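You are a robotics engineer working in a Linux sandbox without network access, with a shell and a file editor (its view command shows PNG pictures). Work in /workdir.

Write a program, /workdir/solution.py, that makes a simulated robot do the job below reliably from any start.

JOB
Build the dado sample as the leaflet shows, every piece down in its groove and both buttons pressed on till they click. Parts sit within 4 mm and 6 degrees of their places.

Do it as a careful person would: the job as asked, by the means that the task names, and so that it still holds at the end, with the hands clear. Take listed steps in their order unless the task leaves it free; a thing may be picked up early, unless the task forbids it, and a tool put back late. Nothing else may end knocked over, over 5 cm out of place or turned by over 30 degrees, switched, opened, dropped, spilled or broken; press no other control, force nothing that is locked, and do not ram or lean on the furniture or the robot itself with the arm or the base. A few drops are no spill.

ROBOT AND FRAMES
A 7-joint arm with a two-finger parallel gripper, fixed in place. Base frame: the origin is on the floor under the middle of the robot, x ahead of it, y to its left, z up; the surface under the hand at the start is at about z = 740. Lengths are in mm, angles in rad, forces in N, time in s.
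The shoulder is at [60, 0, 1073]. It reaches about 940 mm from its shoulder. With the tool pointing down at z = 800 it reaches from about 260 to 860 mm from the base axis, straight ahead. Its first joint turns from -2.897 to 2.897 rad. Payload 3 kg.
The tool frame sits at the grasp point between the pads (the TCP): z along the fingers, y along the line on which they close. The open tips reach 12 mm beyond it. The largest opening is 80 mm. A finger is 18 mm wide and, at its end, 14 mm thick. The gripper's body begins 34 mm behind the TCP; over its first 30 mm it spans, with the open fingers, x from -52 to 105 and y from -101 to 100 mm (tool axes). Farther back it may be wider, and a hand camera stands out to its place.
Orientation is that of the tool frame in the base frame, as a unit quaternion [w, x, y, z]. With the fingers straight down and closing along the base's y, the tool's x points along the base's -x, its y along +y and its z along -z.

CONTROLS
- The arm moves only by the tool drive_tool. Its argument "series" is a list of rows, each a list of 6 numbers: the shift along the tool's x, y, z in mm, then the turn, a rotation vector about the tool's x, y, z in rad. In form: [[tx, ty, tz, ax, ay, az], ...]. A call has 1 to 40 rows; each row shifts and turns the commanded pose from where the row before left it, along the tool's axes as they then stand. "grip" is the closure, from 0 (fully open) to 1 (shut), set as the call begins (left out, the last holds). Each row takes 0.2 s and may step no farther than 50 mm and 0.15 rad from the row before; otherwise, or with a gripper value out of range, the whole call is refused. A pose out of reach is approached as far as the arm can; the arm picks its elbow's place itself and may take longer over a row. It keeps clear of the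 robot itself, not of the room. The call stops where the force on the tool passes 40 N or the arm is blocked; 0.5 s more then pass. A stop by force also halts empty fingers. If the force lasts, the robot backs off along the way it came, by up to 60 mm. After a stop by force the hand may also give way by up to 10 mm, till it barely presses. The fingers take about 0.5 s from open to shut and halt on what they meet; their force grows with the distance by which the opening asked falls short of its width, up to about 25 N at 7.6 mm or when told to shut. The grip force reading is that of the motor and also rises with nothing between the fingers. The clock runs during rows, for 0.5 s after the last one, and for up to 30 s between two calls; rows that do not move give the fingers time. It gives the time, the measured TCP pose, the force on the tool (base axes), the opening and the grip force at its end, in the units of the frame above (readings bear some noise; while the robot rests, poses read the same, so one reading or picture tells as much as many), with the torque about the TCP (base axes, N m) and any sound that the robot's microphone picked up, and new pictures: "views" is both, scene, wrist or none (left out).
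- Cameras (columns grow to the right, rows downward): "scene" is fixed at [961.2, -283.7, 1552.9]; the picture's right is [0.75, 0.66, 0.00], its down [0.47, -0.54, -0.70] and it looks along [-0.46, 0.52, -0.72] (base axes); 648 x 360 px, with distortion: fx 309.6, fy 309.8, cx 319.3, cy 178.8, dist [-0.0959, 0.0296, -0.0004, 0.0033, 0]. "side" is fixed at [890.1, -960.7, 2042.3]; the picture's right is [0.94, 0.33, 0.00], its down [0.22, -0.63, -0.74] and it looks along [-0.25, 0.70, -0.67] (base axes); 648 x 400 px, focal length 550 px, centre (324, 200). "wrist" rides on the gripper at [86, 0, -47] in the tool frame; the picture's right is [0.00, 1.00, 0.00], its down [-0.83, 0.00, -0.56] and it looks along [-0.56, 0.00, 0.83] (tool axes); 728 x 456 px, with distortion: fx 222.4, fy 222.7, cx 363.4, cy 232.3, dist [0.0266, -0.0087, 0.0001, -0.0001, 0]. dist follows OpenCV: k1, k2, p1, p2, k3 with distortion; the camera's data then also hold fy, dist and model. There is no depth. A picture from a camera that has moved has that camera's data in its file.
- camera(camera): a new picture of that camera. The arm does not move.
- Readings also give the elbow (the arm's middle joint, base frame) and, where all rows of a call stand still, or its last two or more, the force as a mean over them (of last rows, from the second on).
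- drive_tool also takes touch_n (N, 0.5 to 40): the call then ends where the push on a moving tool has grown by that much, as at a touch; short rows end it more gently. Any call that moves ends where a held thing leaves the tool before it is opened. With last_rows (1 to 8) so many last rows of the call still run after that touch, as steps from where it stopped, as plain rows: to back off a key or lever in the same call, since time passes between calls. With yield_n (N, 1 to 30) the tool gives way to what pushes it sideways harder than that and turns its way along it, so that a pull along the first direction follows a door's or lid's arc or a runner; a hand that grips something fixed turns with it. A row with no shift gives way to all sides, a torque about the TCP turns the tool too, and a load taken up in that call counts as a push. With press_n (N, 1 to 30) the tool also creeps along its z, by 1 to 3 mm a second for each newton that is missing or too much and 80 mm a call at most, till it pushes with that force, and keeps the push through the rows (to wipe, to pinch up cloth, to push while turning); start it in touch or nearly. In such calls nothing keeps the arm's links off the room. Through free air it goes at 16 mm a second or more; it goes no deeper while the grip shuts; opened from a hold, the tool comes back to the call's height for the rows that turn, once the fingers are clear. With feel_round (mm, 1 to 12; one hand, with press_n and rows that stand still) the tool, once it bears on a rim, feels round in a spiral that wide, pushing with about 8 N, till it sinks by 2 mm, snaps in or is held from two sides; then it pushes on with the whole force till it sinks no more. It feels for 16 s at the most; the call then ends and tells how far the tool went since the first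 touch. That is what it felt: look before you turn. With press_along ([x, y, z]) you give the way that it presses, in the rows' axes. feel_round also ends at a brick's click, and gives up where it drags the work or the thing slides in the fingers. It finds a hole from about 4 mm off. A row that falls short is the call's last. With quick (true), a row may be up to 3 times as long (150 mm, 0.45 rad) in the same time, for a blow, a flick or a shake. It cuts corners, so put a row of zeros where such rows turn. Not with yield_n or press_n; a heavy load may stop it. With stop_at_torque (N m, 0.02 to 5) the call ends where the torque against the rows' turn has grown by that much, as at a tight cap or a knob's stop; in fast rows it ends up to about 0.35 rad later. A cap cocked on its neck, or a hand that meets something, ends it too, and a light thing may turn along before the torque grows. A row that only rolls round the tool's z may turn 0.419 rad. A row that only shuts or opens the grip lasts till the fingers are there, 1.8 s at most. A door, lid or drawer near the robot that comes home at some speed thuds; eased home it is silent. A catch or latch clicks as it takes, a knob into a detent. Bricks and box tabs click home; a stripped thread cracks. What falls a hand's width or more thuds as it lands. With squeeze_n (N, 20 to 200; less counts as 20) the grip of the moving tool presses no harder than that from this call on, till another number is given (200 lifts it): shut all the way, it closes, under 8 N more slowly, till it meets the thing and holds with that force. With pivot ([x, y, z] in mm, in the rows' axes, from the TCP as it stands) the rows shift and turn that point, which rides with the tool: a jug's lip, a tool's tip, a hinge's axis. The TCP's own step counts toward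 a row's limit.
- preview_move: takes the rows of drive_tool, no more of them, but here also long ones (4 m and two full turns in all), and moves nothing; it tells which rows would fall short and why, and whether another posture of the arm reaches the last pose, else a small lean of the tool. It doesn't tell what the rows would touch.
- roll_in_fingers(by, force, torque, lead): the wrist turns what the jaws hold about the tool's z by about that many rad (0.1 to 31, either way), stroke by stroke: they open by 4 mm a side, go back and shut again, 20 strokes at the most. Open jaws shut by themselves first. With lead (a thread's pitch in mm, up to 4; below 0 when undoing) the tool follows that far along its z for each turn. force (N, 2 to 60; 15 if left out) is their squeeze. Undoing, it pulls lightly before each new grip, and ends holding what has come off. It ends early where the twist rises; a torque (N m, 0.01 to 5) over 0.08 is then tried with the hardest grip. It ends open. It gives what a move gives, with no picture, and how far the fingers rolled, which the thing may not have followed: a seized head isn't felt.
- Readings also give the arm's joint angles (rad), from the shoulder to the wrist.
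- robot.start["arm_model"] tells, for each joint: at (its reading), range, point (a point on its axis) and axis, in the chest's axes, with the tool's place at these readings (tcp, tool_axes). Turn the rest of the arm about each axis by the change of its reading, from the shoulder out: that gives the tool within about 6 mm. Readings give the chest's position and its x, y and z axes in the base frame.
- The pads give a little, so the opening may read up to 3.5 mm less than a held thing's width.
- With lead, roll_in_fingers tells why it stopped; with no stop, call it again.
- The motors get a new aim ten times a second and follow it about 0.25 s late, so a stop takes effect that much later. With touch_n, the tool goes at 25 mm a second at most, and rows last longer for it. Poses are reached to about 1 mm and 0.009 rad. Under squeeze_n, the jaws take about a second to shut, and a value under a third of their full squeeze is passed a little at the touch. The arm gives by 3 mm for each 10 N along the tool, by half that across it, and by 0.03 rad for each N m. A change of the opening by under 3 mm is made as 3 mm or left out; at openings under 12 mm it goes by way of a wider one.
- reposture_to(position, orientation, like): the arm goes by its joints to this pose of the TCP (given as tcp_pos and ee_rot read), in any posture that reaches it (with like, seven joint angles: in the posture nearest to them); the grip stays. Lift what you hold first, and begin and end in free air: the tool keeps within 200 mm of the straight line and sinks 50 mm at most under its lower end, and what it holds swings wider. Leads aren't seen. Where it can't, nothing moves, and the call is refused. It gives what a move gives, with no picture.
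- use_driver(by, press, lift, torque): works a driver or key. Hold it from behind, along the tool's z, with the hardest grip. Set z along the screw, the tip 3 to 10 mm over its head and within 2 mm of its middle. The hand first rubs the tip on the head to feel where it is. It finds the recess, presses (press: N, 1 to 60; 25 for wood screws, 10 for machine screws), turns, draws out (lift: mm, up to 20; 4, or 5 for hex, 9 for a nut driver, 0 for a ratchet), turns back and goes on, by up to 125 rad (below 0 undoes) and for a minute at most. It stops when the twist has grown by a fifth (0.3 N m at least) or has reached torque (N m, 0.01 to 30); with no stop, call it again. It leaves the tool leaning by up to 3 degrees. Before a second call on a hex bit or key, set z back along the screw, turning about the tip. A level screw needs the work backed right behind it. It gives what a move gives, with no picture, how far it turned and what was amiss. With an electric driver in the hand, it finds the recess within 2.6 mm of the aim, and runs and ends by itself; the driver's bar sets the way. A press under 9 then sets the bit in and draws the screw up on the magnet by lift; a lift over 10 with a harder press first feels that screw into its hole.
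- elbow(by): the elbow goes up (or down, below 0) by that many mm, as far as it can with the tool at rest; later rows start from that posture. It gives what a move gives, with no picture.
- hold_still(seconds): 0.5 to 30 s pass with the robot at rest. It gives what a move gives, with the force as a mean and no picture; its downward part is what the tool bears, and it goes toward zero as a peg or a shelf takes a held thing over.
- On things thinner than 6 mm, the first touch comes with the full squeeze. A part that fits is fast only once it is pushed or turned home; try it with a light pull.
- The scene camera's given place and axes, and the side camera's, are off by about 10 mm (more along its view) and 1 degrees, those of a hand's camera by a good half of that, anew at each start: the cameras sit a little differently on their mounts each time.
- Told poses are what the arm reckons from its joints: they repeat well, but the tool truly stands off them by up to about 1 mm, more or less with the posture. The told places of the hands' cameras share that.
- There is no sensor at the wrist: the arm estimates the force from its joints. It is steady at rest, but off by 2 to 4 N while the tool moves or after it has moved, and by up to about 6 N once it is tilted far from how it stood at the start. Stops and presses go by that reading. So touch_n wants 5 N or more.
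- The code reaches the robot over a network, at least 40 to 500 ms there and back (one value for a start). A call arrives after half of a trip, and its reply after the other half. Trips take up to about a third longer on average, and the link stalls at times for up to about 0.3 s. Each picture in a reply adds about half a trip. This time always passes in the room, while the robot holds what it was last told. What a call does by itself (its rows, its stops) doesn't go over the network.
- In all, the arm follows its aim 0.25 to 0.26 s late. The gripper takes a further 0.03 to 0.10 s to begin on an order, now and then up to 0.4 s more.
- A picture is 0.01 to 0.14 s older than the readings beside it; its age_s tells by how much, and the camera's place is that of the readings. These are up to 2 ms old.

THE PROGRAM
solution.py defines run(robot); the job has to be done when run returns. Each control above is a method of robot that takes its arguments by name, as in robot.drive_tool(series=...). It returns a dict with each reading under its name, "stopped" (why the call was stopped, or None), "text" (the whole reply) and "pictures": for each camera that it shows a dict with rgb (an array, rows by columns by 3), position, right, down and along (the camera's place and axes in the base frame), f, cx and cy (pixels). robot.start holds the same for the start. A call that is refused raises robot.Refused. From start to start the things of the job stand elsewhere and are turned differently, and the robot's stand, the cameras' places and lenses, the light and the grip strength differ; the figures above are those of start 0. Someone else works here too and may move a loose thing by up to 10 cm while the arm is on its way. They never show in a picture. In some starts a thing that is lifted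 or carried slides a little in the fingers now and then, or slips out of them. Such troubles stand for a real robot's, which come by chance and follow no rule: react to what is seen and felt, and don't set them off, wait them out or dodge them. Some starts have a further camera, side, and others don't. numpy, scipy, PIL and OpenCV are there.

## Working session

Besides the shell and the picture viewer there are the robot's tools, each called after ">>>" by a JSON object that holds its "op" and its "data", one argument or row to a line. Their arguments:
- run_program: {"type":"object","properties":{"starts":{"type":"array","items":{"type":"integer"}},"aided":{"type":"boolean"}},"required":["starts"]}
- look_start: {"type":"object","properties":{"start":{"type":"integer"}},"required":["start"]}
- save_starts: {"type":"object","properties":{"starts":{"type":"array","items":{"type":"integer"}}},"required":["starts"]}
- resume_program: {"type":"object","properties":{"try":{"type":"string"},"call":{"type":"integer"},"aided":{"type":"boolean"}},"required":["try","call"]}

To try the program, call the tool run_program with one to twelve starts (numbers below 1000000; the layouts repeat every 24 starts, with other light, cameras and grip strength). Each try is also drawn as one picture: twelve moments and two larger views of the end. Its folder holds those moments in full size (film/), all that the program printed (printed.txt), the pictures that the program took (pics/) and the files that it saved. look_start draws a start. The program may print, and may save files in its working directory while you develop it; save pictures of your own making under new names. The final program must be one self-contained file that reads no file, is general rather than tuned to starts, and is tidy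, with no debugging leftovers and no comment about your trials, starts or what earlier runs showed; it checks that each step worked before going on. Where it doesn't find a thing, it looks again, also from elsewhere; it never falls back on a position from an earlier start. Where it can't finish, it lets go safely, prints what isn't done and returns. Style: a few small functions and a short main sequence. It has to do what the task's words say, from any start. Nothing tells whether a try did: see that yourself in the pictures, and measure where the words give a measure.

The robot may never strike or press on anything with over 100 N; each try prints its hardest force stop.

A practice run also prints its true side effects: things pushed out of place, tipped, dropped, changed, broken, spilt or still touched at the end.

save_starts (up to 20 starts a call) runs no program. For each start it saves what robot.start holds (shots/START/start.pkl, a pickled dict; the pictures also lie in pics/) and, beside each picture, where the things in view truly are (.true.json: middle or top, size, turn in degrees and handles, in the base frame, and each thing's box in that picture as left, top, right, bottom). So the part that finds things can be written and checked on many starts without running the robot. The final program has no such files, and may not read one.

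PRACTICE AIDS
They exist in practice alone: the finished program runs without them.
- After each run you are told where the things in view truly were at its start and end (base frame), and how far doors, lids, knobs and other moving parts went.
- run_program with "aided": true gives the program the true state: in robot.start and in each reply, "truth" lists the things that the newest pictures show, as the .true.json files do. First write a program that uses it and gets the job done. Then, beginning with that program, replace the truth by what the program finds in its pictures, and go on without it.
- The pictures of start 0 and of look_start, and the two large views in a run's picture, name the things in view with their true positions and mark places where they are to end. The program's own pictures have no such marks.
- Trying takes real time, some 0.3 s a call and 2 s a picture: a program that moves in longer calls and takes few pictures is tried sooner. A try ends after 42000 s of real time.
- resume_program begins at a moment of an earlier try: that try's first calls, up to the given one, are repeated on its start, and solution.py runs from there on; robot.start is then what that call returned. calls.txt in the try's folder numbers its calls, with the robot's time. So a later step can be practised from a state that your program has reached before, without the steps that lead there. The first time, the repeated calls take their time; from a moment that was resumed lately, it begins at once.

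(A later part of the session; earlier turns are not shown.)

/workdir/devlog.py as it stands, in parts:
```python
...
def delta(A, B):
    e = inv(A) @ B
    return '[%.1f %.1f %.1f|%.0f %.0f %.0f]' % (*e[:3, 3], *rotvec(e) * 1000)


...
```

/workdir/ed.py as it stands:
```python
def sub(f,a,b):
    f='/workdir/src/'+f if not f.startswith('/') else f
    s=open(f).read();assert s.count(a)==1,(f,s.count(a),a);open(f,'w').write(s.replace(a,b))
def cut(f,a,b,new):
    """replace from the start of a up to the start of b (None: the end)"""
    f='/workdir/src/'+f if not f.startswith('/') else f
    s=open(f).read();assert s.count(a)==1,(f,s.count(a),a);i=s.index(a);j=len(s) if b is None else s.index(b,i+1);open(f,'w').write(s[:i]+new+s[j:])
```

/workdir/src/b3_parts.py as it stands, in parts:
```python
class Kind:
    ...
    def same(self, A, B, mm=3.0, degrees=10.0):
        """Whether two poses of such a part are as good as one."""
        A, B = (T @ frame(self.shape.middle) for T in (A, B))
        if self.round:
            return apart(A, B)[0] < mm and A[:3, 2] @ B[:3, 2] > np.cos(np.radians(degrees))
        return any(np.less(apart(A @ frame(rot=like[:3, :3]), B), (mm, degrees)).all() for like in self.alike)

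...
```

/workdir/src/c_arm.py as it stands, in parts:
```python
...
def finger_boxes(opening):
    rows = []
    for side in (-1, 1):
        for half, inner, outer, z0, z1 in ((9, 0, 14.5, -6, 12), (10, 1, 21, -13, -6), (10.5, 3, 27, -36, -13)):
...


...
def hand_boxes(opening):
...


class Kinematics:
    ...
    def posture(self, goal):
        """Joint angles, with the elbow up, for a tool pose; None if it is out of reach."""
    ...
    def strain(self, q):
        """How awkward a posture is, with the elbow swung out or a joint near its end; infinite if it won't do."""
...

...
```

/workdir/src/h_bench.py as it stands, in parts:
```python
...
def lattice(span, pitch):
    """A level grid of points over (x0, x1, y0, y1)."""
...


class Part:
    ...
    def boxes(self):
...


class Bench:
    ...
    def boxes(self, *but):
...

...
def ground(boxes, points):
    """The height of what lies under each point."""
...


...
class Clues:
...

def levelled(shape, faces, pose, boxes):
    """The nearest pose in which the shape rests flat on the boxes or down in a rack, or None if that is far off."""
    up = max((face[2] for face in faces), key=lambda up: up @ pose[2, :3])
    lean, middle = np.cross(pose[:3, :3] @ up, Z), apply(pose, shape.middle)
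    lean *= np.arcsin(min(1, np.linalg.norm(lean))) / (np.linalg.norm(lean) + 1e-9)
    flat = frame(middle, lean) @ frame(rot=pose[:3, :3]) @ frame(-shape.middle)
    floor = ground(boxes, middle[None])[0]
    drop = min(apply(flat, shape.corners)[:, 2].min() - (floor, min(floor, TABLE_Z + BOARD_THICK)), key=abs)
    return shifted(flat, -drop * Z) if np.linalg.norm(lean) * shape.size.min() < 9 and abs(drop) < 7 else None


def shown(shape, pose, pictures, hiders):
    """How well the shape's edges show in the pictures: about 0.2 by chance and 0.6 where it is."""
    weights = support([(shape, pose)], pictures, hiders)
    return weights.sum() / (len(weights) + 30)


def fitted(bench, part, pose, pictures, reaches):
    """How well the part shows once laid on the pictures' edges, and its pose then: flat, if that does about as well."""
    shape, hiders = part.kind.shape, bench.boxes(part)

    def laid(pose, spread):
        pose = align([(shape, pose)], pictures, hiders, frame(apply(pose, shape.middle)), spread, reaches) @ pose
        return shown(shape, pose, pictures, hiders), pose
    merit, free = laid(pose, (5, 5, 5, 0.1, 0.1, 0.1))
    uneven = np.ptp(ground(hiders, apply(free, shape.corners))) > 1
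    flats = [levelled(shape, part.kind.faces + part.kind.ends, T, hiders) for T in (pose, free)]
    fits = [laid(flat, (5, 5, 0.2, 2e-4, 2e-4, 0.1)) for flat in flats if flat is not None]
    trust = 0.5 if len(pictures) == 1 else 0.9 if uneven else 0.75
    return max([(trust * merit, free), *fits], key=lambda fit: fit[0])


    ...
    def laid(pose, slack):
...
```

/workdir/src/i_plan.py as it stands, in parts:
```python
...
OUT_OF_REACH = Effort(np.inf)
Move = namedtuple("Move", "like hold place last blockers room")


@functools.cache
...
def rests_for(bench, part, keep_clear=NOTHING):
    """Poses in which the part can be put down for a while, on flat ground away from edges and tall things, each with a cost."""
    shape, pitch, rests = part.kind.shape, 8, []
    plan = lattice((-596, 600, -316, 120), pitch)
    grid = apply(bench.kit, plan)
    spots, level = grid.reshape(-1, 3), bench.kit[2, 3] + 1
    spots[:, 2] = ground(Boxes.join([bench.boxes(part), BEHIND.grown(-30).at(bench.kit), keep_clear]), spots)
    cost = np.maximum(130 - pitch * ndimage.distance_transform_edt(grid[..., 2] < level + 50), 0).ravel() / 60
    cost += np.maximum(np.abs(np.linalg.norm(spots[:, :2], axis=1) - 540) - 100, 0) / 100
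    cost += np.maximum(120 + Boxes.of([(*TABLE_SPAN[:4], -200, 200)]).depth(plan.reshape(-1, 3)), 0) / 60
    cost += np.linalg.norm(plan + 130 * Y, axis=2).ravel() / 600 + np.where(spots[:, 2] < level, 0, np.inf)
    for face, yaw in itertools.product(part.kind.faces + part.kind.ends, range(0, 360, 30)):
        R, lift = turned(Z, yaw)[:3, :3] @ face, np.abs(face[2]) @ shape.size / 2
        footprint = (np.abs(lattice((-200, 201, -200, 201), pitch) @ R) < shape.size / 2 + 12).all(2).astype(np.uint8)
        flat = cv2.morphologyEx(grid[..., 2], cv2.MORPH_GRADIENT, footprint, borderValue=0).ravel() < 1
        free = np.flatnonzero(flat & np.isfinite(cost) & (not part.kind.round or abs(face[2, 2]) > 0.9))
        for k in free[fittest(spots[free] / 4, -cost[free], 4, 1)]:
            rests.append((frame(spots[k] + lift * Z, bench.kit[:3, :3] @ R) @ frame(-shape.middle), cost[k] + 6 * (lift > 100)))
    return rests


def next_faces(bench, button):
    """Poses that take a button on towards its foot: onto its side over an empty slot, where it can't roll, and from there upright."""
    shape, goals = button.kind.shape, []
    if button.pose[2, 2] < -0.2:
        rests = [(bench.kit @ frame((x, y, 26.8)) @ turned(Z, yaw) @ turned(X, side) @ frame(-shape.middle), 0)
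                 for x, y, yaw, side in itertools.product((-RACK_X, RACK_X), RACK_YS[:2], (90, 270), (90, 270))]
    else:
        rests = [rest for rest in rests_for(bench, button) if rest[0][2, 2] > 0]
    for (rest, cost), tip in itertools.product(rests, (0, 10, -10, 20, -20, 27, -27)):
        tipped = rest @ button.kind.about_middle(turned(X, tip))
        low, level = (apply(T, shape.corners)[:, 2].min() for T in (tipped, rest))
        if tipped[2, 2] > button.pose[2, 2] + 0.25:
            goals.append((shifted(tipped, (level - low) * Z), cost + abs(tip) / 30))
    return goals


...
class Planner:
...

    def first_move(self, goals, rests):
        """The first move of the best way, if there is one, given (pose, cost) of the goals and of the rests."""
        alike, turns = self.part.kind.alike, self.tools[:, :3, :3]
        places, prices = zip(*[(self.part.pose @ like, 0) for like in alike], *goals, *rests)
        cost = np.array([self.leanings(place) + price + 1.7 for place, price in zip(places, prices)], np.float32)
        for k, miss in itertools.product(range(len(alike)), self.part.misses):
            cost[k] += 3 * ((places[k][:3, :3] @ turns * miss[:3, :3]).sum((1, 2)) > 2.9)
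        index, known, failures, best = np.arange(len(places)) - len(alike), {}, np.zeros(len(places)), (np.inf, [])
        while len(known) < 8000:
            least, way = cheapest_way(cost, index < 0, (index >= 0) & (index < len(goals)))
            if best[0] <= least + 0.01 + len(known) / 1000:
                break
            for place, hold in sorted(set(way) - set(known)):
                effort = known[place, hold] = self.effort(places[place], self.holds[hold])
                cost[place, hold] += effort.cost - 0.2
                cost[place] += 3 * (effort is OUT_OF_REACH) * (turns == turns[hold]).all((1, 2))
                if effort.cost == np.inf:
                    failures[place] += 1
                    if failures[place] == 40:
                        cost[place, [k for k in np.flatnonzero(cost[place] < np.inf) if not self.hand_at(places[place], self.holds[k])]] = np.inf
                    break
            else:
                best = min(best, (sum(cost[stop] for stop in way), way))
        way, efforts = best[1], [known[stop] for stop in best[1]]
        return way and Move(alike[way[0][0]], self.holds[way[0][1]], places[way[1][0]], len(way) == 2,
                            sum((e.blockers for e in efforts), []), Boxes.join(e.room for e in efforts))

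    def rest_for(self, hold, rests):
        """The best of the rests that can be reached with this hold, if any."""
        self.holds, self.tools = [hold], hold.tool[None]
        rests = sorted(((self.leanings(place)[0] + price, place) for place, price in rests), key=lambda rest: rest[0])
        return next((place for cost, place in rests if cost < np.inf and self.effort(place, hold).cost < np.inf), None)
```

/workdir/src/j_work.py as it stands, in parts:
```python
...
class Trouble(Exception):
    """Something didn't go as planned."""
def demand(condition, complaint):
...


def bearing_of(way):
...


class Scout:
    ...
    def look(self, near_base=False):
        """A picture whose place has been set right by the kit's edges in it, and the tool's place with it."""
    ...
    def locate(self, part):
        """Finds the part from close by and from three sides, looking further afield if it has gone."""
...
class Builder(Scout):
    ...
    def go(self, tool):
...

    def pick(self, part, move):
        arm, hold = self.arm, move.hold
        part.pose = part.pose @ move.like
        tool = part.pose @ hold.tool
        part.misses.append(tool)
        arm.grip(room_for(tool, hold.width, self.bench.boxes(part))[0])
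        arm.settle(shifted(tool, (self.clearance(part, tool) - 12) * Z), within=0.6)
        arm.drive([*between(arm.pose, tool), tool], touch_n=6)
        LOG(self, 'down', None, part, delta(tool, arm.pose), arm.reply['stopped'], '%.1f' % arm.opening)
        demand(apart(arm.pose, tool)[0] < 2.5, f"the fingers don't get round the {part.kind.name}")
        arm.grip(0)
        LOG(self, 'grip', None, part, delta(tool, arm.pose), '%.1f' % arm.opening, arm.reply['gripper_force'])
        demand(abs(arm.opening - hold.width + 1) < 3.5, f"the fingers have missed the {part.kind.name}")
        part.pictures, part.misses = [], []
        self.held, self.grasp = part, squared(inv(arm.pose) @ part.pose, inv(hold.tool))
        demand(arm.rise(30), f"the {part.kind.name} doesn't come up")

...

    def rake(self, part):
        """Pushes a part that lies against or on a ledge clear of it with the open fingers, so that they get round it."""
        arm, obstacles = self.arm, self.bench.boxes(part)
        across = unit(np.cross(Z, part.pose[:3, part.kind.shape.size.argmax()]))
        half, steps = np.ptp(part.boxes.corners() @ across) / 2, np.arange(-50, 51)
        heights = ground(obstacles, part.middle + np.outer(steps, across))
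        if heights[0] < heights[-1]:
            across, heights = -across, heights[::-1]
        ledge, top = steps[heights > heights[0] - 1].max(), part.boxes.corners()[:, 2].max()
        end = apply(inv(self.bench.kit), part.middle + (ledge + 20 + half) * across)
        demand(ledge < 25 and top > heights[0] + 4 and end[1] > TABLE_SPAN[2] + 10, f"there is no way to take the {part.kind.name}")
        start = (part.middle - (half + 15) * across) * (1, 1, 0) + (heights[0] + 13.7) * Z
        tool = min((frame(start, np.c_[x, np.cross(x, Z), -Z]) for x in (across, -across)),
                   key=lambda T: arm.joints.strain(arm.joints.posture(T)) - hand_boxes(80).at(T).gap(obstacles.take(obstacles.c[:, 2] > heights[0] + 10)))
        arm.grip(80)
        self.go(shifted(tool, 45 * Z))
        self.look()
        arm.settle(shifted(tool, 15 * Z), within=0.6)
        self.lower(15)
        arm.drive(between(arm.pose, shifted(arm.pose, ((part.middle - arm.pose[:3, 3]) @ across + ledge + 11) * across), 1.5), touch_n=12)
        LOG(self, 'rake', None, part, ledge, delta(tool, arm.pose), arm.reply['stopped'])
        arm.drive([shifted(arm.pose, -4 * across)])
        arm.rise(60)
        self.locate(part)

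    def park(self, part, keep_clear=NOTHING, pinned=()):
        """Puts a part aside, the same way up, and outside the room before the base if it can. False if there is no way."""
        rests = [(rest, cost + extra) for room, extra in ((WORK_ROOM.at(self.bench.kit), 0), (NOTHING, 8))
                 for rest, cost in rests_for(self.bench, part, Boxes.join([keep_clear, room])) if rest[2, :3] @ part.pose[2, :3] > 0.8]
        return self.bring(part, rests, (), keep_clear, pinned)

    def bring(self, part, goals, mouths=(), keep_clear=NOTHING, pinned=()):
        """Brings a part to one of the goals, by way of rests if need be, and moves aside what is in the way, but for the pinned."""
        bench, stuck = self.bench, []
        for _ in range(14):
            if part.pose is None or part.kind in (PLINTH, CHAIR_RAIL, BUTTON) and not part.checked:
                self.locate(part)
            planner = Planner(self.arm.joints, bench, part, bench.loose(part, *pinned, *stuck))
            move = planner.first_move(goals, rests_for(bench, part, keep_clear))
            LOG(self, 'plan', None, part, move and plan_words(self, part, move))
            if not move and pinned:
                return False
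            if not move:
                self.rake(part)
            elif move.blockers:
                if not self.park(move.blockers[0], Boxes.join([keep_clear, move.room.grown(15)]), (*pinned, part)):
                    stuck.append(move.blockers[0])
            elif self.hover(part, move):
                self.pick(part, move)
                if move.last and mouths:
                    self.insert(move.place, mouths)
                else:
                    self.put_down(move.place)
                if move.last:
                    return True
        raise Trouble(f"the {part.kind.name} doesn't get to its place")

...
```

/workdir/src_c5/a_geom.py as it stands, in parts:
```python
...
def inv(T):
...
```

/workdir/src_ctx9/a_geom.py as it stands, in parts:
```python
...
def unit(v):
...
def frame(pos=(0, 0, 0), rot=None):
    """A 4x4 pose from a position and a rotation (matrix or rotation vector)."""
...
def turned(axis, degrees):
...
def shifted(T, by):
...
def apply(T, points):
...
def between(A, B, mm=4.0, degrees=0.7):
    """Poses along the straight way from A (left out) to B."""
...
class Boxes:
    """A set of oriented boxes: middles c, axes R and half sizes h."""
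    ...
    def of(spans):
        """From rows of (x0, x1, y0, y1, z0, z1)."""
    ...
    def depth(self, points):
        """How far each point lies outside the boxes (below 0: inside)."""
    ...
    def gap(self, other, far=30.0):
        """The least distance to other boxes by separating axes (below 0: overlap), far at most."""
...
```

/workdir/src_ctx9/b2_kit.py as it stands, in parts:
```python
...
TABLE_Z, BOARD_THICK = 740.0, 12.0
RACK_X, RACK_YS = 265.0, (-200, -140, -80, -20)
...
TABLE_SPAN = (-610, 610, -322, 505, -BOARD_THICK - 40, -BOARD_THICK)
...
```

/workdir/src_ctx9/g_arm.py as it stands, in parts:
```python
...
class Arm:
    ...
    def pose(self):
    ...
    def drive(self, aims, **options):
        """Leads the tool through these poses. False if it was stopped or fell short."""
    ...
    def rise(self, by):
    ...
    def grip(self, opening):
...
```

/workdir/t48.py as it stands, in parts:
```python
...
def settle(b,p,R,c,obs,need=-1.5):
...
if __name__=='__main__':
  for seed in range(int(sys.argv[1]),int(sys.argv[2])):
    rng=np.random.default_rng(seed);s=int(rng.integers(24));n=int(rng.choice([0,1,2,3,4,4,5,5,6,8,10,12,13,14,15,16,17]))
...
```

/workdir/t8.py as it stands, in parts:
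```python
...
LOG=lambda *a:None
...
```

```bash
cd /workdir; python - <<'EOF'
from ed import *
cut('h_bench.py','def levelled','def shown','''def levelled(kind, pose, boxes):
    """The nearest pose in which such a part rests flat on the boxes, or down in a rack."""
    shape, up = kind.shape, max((face[2] for face in kind.faces + kind.ends), key=lambda up: up @ pose[2, :3])
    lean, middle = np.cross(pose[:3, :3] @ up, Z), apply(pose, shape.middle)
    lean *= np.arcsin(min(1, np.linalg.norm(lean))) / (np.linalg.norm(lean) + 1e-9)
    flat = frame(middle, lean) @ frame(rot=pose[:3, :3]) @ frame(-shape.middle)
    floor = ground(boxes, middle[None])[0]
    return shifted(flat, Z * min((floor, min(floor, TABLE_Z + BOARD_THICK)) - apply(flat, shape.corners)[:, 2].min(), key=abs))


''')
cut('h_bench.py','    flats = [levelled','    trust =','''    flats = [(levelled(part.kind, T, hiders), T) for T in (pose, free)]
    fits = [laid(flat, (5, 5, 0.2, 2e-4, 2e-4, 0.1)) for flat, T in flats if part.kind.same(flat, T, 7, min(60, 515 / shape.size.min()))]
''')
sub('i_plan.py','''Move = namedtuple("Move", "like hold place last blockers room")
''','''Move = namedtuple("Move", "like hold place last blockers room")
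Shove = namedtuple("Shove", "tool opening shift press")
''')
sub('i_plan.py','''        free = np.flatnonzero(flat & np.isfinite(cost) & (not part.kind.round or abs(face[2, 2]) > 0.9))
''','''        free = np.flatnonzero(flat & np.isfinite(cost) & (not part.kind.round or abs(face[2, 2]) > 0.9))
''')
sub('i_plan.py','''cost[k] + 6 * (lift > 100)))
    return rests
''','''cost[k] + 6 * (lift > 100)))
    return rests + (cradles(bench, part) if part.kind.round else [])


def cradles(bench, button):
    """Rests for a button on its side, over an empty slot of a rack, where it can't roll."""
    spots = apply(bench.kit, [(x, y, 26.8) for x in (-RACK_X, RACK_X) for y in RACK_YS[:2]])
    return [(frame(spot, bench.kit[:3, :3]) @ turned(Z, yaw) @ turned(X, side) @ frame(-button.kind.shape.middle), 0.5)
            for spot in spots[ground(bench.boxes(button), spots) < spots[:, 2]] for yaw in (90, 270) for side in (90, 270)]
''')
cut('i_plan.py','''    """Poses that take a button on''','    for (rest, cost), tip in','''    """Poses that take a button on towards its foot: from its head onto its side, and from there upright."""
    shape, goals = button.kind.shape, []
    rests = cradles(bench, button) if button.pose[2, 2] < -0.2 else [rest for rest in rests_for(bench, button) if rest[0][2, 2] > 0.9]
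''')
sub('i_plan.py','''    def first_move(self, goals, rests):
        """The first move of the best way, if there is one, given (pose, cost) of the goals and of the rests."""
        alike, turns = self.part.kind.alike, self.tools[:, :3, :3]
        places, prices = zip(*[(self.part.pose @ like, 0) for like in alike], *goals, *rests)''','''    def first_move(self, start, goals, rests):
        """The first move of the best way from a pose, if there is one, given (pose, cost) of the goals and of the rests."""
        alike, turns = self.part.kind.alike, self.tools[:, :3, :3]
        places, prices = zip(*[(start @ like, 0) for like in alike], *goals, *rests)''')
sub('i_plan.py','''    def rest_for(self''','''    def touches(self, shift):
        """Where fingertips slide the part by a shift, behind it or on it, with their opening and the force to press with."""
        part, way, others = self.part, unit(shift), self.bench.boxes(self.part)
        corners, across = part.boxes.corners(), np.cross(unit(shift), Z)
        half, top, opening = np.ptp(corners @ way) / 2, corners[:, 2].max(), 80 * (np.ptp(corners @ across) > 120)
        behind = part.middle * (1, 1, 0) - (half + 18) * way
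        swept = lattice((-15, 35 + np.linalg.norm(shift), -15 - opening / 2, 16 + opening / 2), 3).reshape(-1, 3) @ (way, across, Z)
        floor = ground(others, behind + swept).max()
        if top > floor + 5 and np.abs(across @ part.pose[:3, :3]).max() > 0.98:
            yield behind + (floor + 1.7) * Z, opening, 0
        for ahead in (0, half - 9) * bool(half > 0.8 * np.ptp(corners[:, 2])):
            point = part.middle + ahead * way
            height = ground(part.boxes, point[None])[0]
            if height > part.middle[2]:
                yield point * (1, 1, 0) + height * Z, 0, 7

    def shove_by(self, shift):
        """How the hand can slide the part by a shift, if it can."""
        way, others = unit(shift), self.bench.boxes(self.part)
        for lean, (point, opening, press), yaw in itertools.product((0, 25, -25, 45, -45), self.touches(shift), (0, 180, 90, 270)):
            turn = frame(rot=np.c_[way, np.cross(way, Z), -Z]) @ turned(Z, yaw) @ turned(Y, lean)
            tips = finger_boxes(opening).at(turn).corners()
            tool = shifted(turn, point - tips[tips[:, 2] < tips[:, 2].min() + 0.1].mean(0))
            lead = hand_boxes(opening).at(tool).gap(self.part.boxes)
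            path = [shifted(tool, k * (shift + (lead + 2) * way)) for k in np.linspace(0, 1, 8)]
            if (lead > (-3 if press else 2) and not (opening and yaw % 180)
                    and all(hand_boxes(opening).at(T).gap(others) > 1 for T in path)
                    and all(self.joints.strain(self.joints.posture(T)) < 2 for T in (tool, path[-1], shifted(tool, 60 * Z)))):
                return Shove(tool, opening, (path[-1] - tool)[:3, 3], press)
        return None

    def first_shove(self, goals, rests):
        """The shortest slide over the ground after which there is a way, if there is one."""
        part, others = self.part, self.bench.boxes(self.part)
        heading = bearing_of(part.pose[:3, np.abs(part.pose[2, :3]).argmin()])
        for length, turn in itertools.product((10, 20, 32, 50, 75, 110), (0, 90, 180, 270, 45, 135, 225, 315)):
            shift = length * turned(Z, heading + turn)[:3, 0]
            end = levelled(part.kind, shifted(part.pose, shift), others)
            free = min(part.boxes.at(frame(k * shift + 3 * Z)).gap(others) for k in np.linspace(0, 1, 12)) > min(0, part.boxes.gap(others))
            on_table = Boxes.of([(*TABLE_SPAN[:4], -200, 200)]).at(self.bench.kit).depth(part.middle[None] + shift)[0] < -12
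            if free and on_table and part.kind.shape.bulk.at(end).gap(others) > -1:
                shove = self.shove_by(shift)
                if shove and self.first_move(end, goals, rests):
                    return shove
        return None

    def rest_for(self''')
cut('j_work.py','    def rake(self','    def park(self','''    def shove(self, part, shove):
        """Slides a part that the fingers can't get round, by pushing it or with the fingertips pressed on it."""
        demand(shove, f"there is no way to take the {part.kind.name}")
        arm = self.arm
        arm.grip(shove.opening)
        self.go(shifted(shove.tool, 45 * Z))
        self.look()
        arm.settle(shifted(shove.tool, 12 * Z), within=0.6)
        arm.drive(between(arm.pose, shifted(shove.tool, -shove.press * Z), 1), touch_n=6)
        force = dict(press_n=shove.press, press_along=(-arm.pose[2, :3]).tolist()) if shove.press else dict(touch_n=12)
        arm.drive(between(arm.pose, shifted(arm.pose, shove.shift), 2), **force)
        LOG(self, 'shove', None, part, shove.press, shove.shift, delta(shove.tool, arm.pose), arm.reply['stopped'])
        arm.drive([shifted(arm.pose, 4 * (Z if shove.press else -unit(shove.shift)))])
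        arm.rise(50)
        part.pose = shifted(part.pose, 0.8 * shove.shift)
        self.locate(part)

''')
sub('j_work.py','''            move = planner.first_move(goals, rests_for(bench, part, keep_clear))
''','''            rests = rests_for(bench, part, keep_clear)
            move = planner.first_move(part.pose, goals, rests)
''')
sub('j_work.py','''            if not move:
                self.rake(part)
''','''            if not move and not part.checked:
                self.locate(part)
            elif not move:
                self.shove(part, planner.first_shove(goals, rests))
''')
s=open('/workdir/t8.py').read()
i=s.index('    def rake');j=s.index('    def pick')
s=s[:i]+'''    def shove(s,p,v):
        at=apply(inv(s.bench.kit),p.middle)
        if not v: s.out.append('NONE %s %s'%(p.kind.name,at.round()));raise Trouble('')
        lead=hand_boxes(v.opening).at(v.tool).gap(p.boxes)+2;sh=v.shift-lead*unit(v.shift)
        s.out.append('%s%d l%d (%d,%d)'%('DRAG' if v.press else 'PUSH',v.opening,np.degrees(np.arccos(min(1,-v.tool[2,2]))),*(sh@s.bench.kit[:3,:2]).round()))
        p.pose=levelled(p.kind,shifted(p.pose,sh),s.bench.boxes(p))
'''+s[j:]
open('/workdir/t8.py','w').write(s)
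s=open('/workdir/t48.py').read()
s=s.replace("for seed in range(int(sys.argv[1]),int(sys.argv[2])):","for seed in (range(int(sys.argv[1]),int(sys.argv[2])) if len(sys.argv)==3 else map(int,sys.argv[1].split(','))):")
open('/workdir/t48.py','w').write(s)
EOF
cp o1.txt f1.txt; cp o2.txt f2.txt; export OMP_NUM_THREADS=1
A=$(grep -E "NONE|doesn" f1.txt | grep -v "dr top r" | awk '{print $1}' | paste -sd,); B=$(grep -E "NONE|doesn" f2.txt | grep -v "dr top r"| awk '{print $1}' | paste -sd,)
(timeout 550 python t48.py $A > o1.txt 2>&1 & timeout 550 python t48.py $B > o2.txt 2>&1; wait); cat o1.txt o2.txt | sed -E 's/ +/ /g; s/\. / /g; s/NONE.*\|/NONE/; s/@[-0-9,]*//g' | cut -c1-170
```

```text
4 s17 n17 dr butto [201 126 0.] up [ 1 0 -0.] r 905 NONE 2
7 s22 n10 dr beadb [324 -53 23.] up [-0 -1 0.] r 819 NONE 2
8 s17 n4 dr plint [-460 57 3.] up [-0.1 1 -0.1] r 825 DRAG0 l25 (-70,-28)|bea 0/0|pli 35/35 g1.9|pli 45/-45|pli -35/-35 54
17 s17 n15 dr chair [ 28 -262 9.] up [-0 -0 -1.] r 481 NONE 2
20 s21 n4 dr plint [-309 -295 -3.] up [0 1 0.] r 413 DRAG0 l0 (-2,-10)|bea 0/0|bea 0/0|pli 0/0|pli 55/-35 25
31 s13 n16 dr butto [-388 -39 11.] up [ 0 -1 0.] r 632 PUSH0 l0 (-19,7)|but 45/-18 16
35 s2 n4 dr plint [-387 -129 14.] up [-0.4 -0.9 0 ] r 596 DRAG0 l25 (5,-9)|bea 0/0|pli 0/0|pli -27/63 g1.6|pli -35/-35 48
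46 s12 n16 dr butto [-309 -292 1.] up [-1 0 0.] r 397 but 10/10 g1.5|but -27/36 13
53 s18 n0 dr shoe [ 5 -129 7.] up [-0 -1 0.] r 602 NONE 2
61 s10 n5 dr plint [180 108 -3.] up [0 1 0.] r 748 DRAG0 l0 (74,10)|bea 0/-0|pli 10/10|pli 55/-35 46
64 s12 n17 dr butto [ 152 -100 11.] up [-0 1 -0.] r 680 but 20/20|but -27/36 12
67 s18 n5 dr plint [ 141 -117 14.] up [ 0.4 -0.9 -0 ] r 642 PUSH0 l0 (3,-10)|bea -0/-0|pli -10/-10|pli 45/-45 14
68 s11 n6 dr beadb [-242 50 13.] up [-0.4 0.9 -0.1] r 681 NONE 2
70 s15 n5 dr plint [427 33 8.] up [ 0 1 -0.] r 902 NONE 2
74 s4 n16 dr butto [-298 -281 0.] up [ 1 0 -0.] r 467 but 0/0 g1.2|but -20/43 10
82 s17 n17 dr butto [88 78 0.] up [0 1 0.] r 822 NONE 3
85 s17 n0 dr shoe [ 1 -146 22.] up [ 0.1 -0.9 -0.4] r 583 NONE 1
88 s12 n3 dr post [361 -33 38.] up [-1 0 -0.1] r 859 NONE 2
98 s8 n17 dr butto [197 -74 11.] up [-0 -1 0.] r 796 but -20/-20|but -10/53 11
106 s13 n17 dr butto [543 -35 1.] up [0 1 0.] r 918 NONE 2
108 s0 n15 mo chair [ 2 -299 -2.] up [-0 -0 1.] r 345 PUSH80 l0 (0,-10) 1
109 s13 n8 dr beadb [-327 -157 13.] up [-0.3 0.9 -0 ] r 501 DRAG0 l45 (-2,-10)|bea 20/-70 g1.9 5
110 s14 n16 dr butto [-406 -116 11.] up [0 1 0.] r 548 PUSH0 l0 (-6,-8)|but 35/-28 6
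113 s6 n1 dr skirt [ -34 -107 18.] up [ 0 -0.9 0.3] r 524 NONE 1
122 s20 n15 dr chair [ 59 -252 12.] up [ 0 -0.1 -1 ] r 377 NONE 1
129 s13 n5 mo plint [389 90 20.] up [ 0 -0 1.] r 902 NONE 2
139 s10 n5 dr plint [203 92 -3.] up [ 0 -1 -0.] r 737 DRAG0 l0 (3,10)|bea 0/0|bea -0/-0|pli 35/35|pli 55/-35 17
143 s22 n5 dr plint [ 525 -214 -3.] up [0 1 0.] r 866 DRAG0 l25 (-60,-45)|bea -0/-0|pli 0/0|pli 45/-45 g1.9 27
144 s7 n14 mo top r [ -23 -200 14.] up [-0 0 1.] r 492 PUSH80 l0 (0,10) 4
147 s1 n17 mo butto [251 112 -3.] up [0 0 1.] r 801 DRAG0 l25 (0,20)|but 45/45 g1.3 43
149 s7 n1 dr skirt [ 16 -86 19.] up [-0 1 -0.] r 597 NONE 1
150 s12 n0 mo shoe [ -54 -157 9.] up [ 0 -0 1.] r 542 DRAG0 l0 (-32,0)|bea 0/0 5
152 s16 n3 dr post [314 160 7.] up [ 1 0 -0.] r 870 NONE 4
159 s21 n14 mo top r [ -51 -127 14.] up [-0 0 1.] r 562 DRAG0 l0 (-10,0)|top 10/10 g1.2 1
162 s12 n1 mo skirt [ -12 -153 24.] up [ 0 -0 1.] r 559 PUSH80 l0 (0,10) 3
167 s18 n1 dr skirt [ 16 -89 19.] up [-0 -1 0.] r 643 NONE 1
171 s19 n1 mo skirt [ -32 -154 24.] up [0 0 1.] r 523 PUSH80 l0 (0,10) 3
173 s19 n1 dr skirt [ -5 -126 13.] up [ 0 1 -0.3] r 552 NONE 1
188 s10 n1 dr skirt [ 8 -91 19.] up [-0 -1 0.] r 538 NONE 1
193 s15 n6 dr beadb [-224 -42 19.] up [-0.5 0.9 -0 ] r 705 NONE 2
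196 s6 n15 dr chair [ -77 -300 19.] up [ 0 -1 -0.1] r 328 NONE 1
```

```bash
cd /workdir; ls; wc -l src/*; cat build.sh
```

```text
__pycache__
build.sh
cache
cache_old
devlog.py
ed.py
f1.txt
f2.txt
known.py
lib.py
mk0.py
mkres.py
mont.py
o1.txt
o2.txt
old
p1.txt
p2.txt
pics
rec.py
resume.py
runs
sh.py
shots
solution.py
src
src_c5
src_ctx7
src_ctx8
src_ctx9
start0
t1.py
t10.py
t11.py
t12.py
t13.py
t14.py
t15.py
t16.py
t17.py
t18.py
t19.py
t2.py
t20.py
t21.py
t3.py
t30.py
t31.py
t32.py
t33.py
t34.py
t35.py
t4.py
t40.py
t41.py
t42.py
t43.py
t44.py
t45.py
t46.py
t47.py
t48.py
t49.py
t5.py
t50.py
t51.py
t52.py
t53.py
t6.py
t7.out
t7.py
t8.py
t9.py
tab.py
tdrag.py
tmain.py
tmain_full.py
tprobe.py
tx.py
ty.py
v
  122 src/a_geom.py
   23 src/b2_kit.py
   89 src/b3_parts.py
   88 src/b_shapes.py
   96 src/c_arm.py
  179 src/e_vision.py
   29 src/f_find.py
  121 src/g_arm.py
  330 src/h_bench.py
  209 src/i_plan.py
  435 src/j_work.py
   16 src/k_main.py
 1737 total
#!/bin/bash
# usage: build.sh main.py [more.py]  -> solution.py
cd /workdir; cat src/a_geom.py src/b_shapes.py src/b2_kit.py src/b3_parts.py src/c_arm.py src/e_vision.py src/f_find.py src/g_arm.py src/h_*.py src/i_*.py src/j_*.py src/k_main.py "$@" > solution.py; python -m py_compile solution.py
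```

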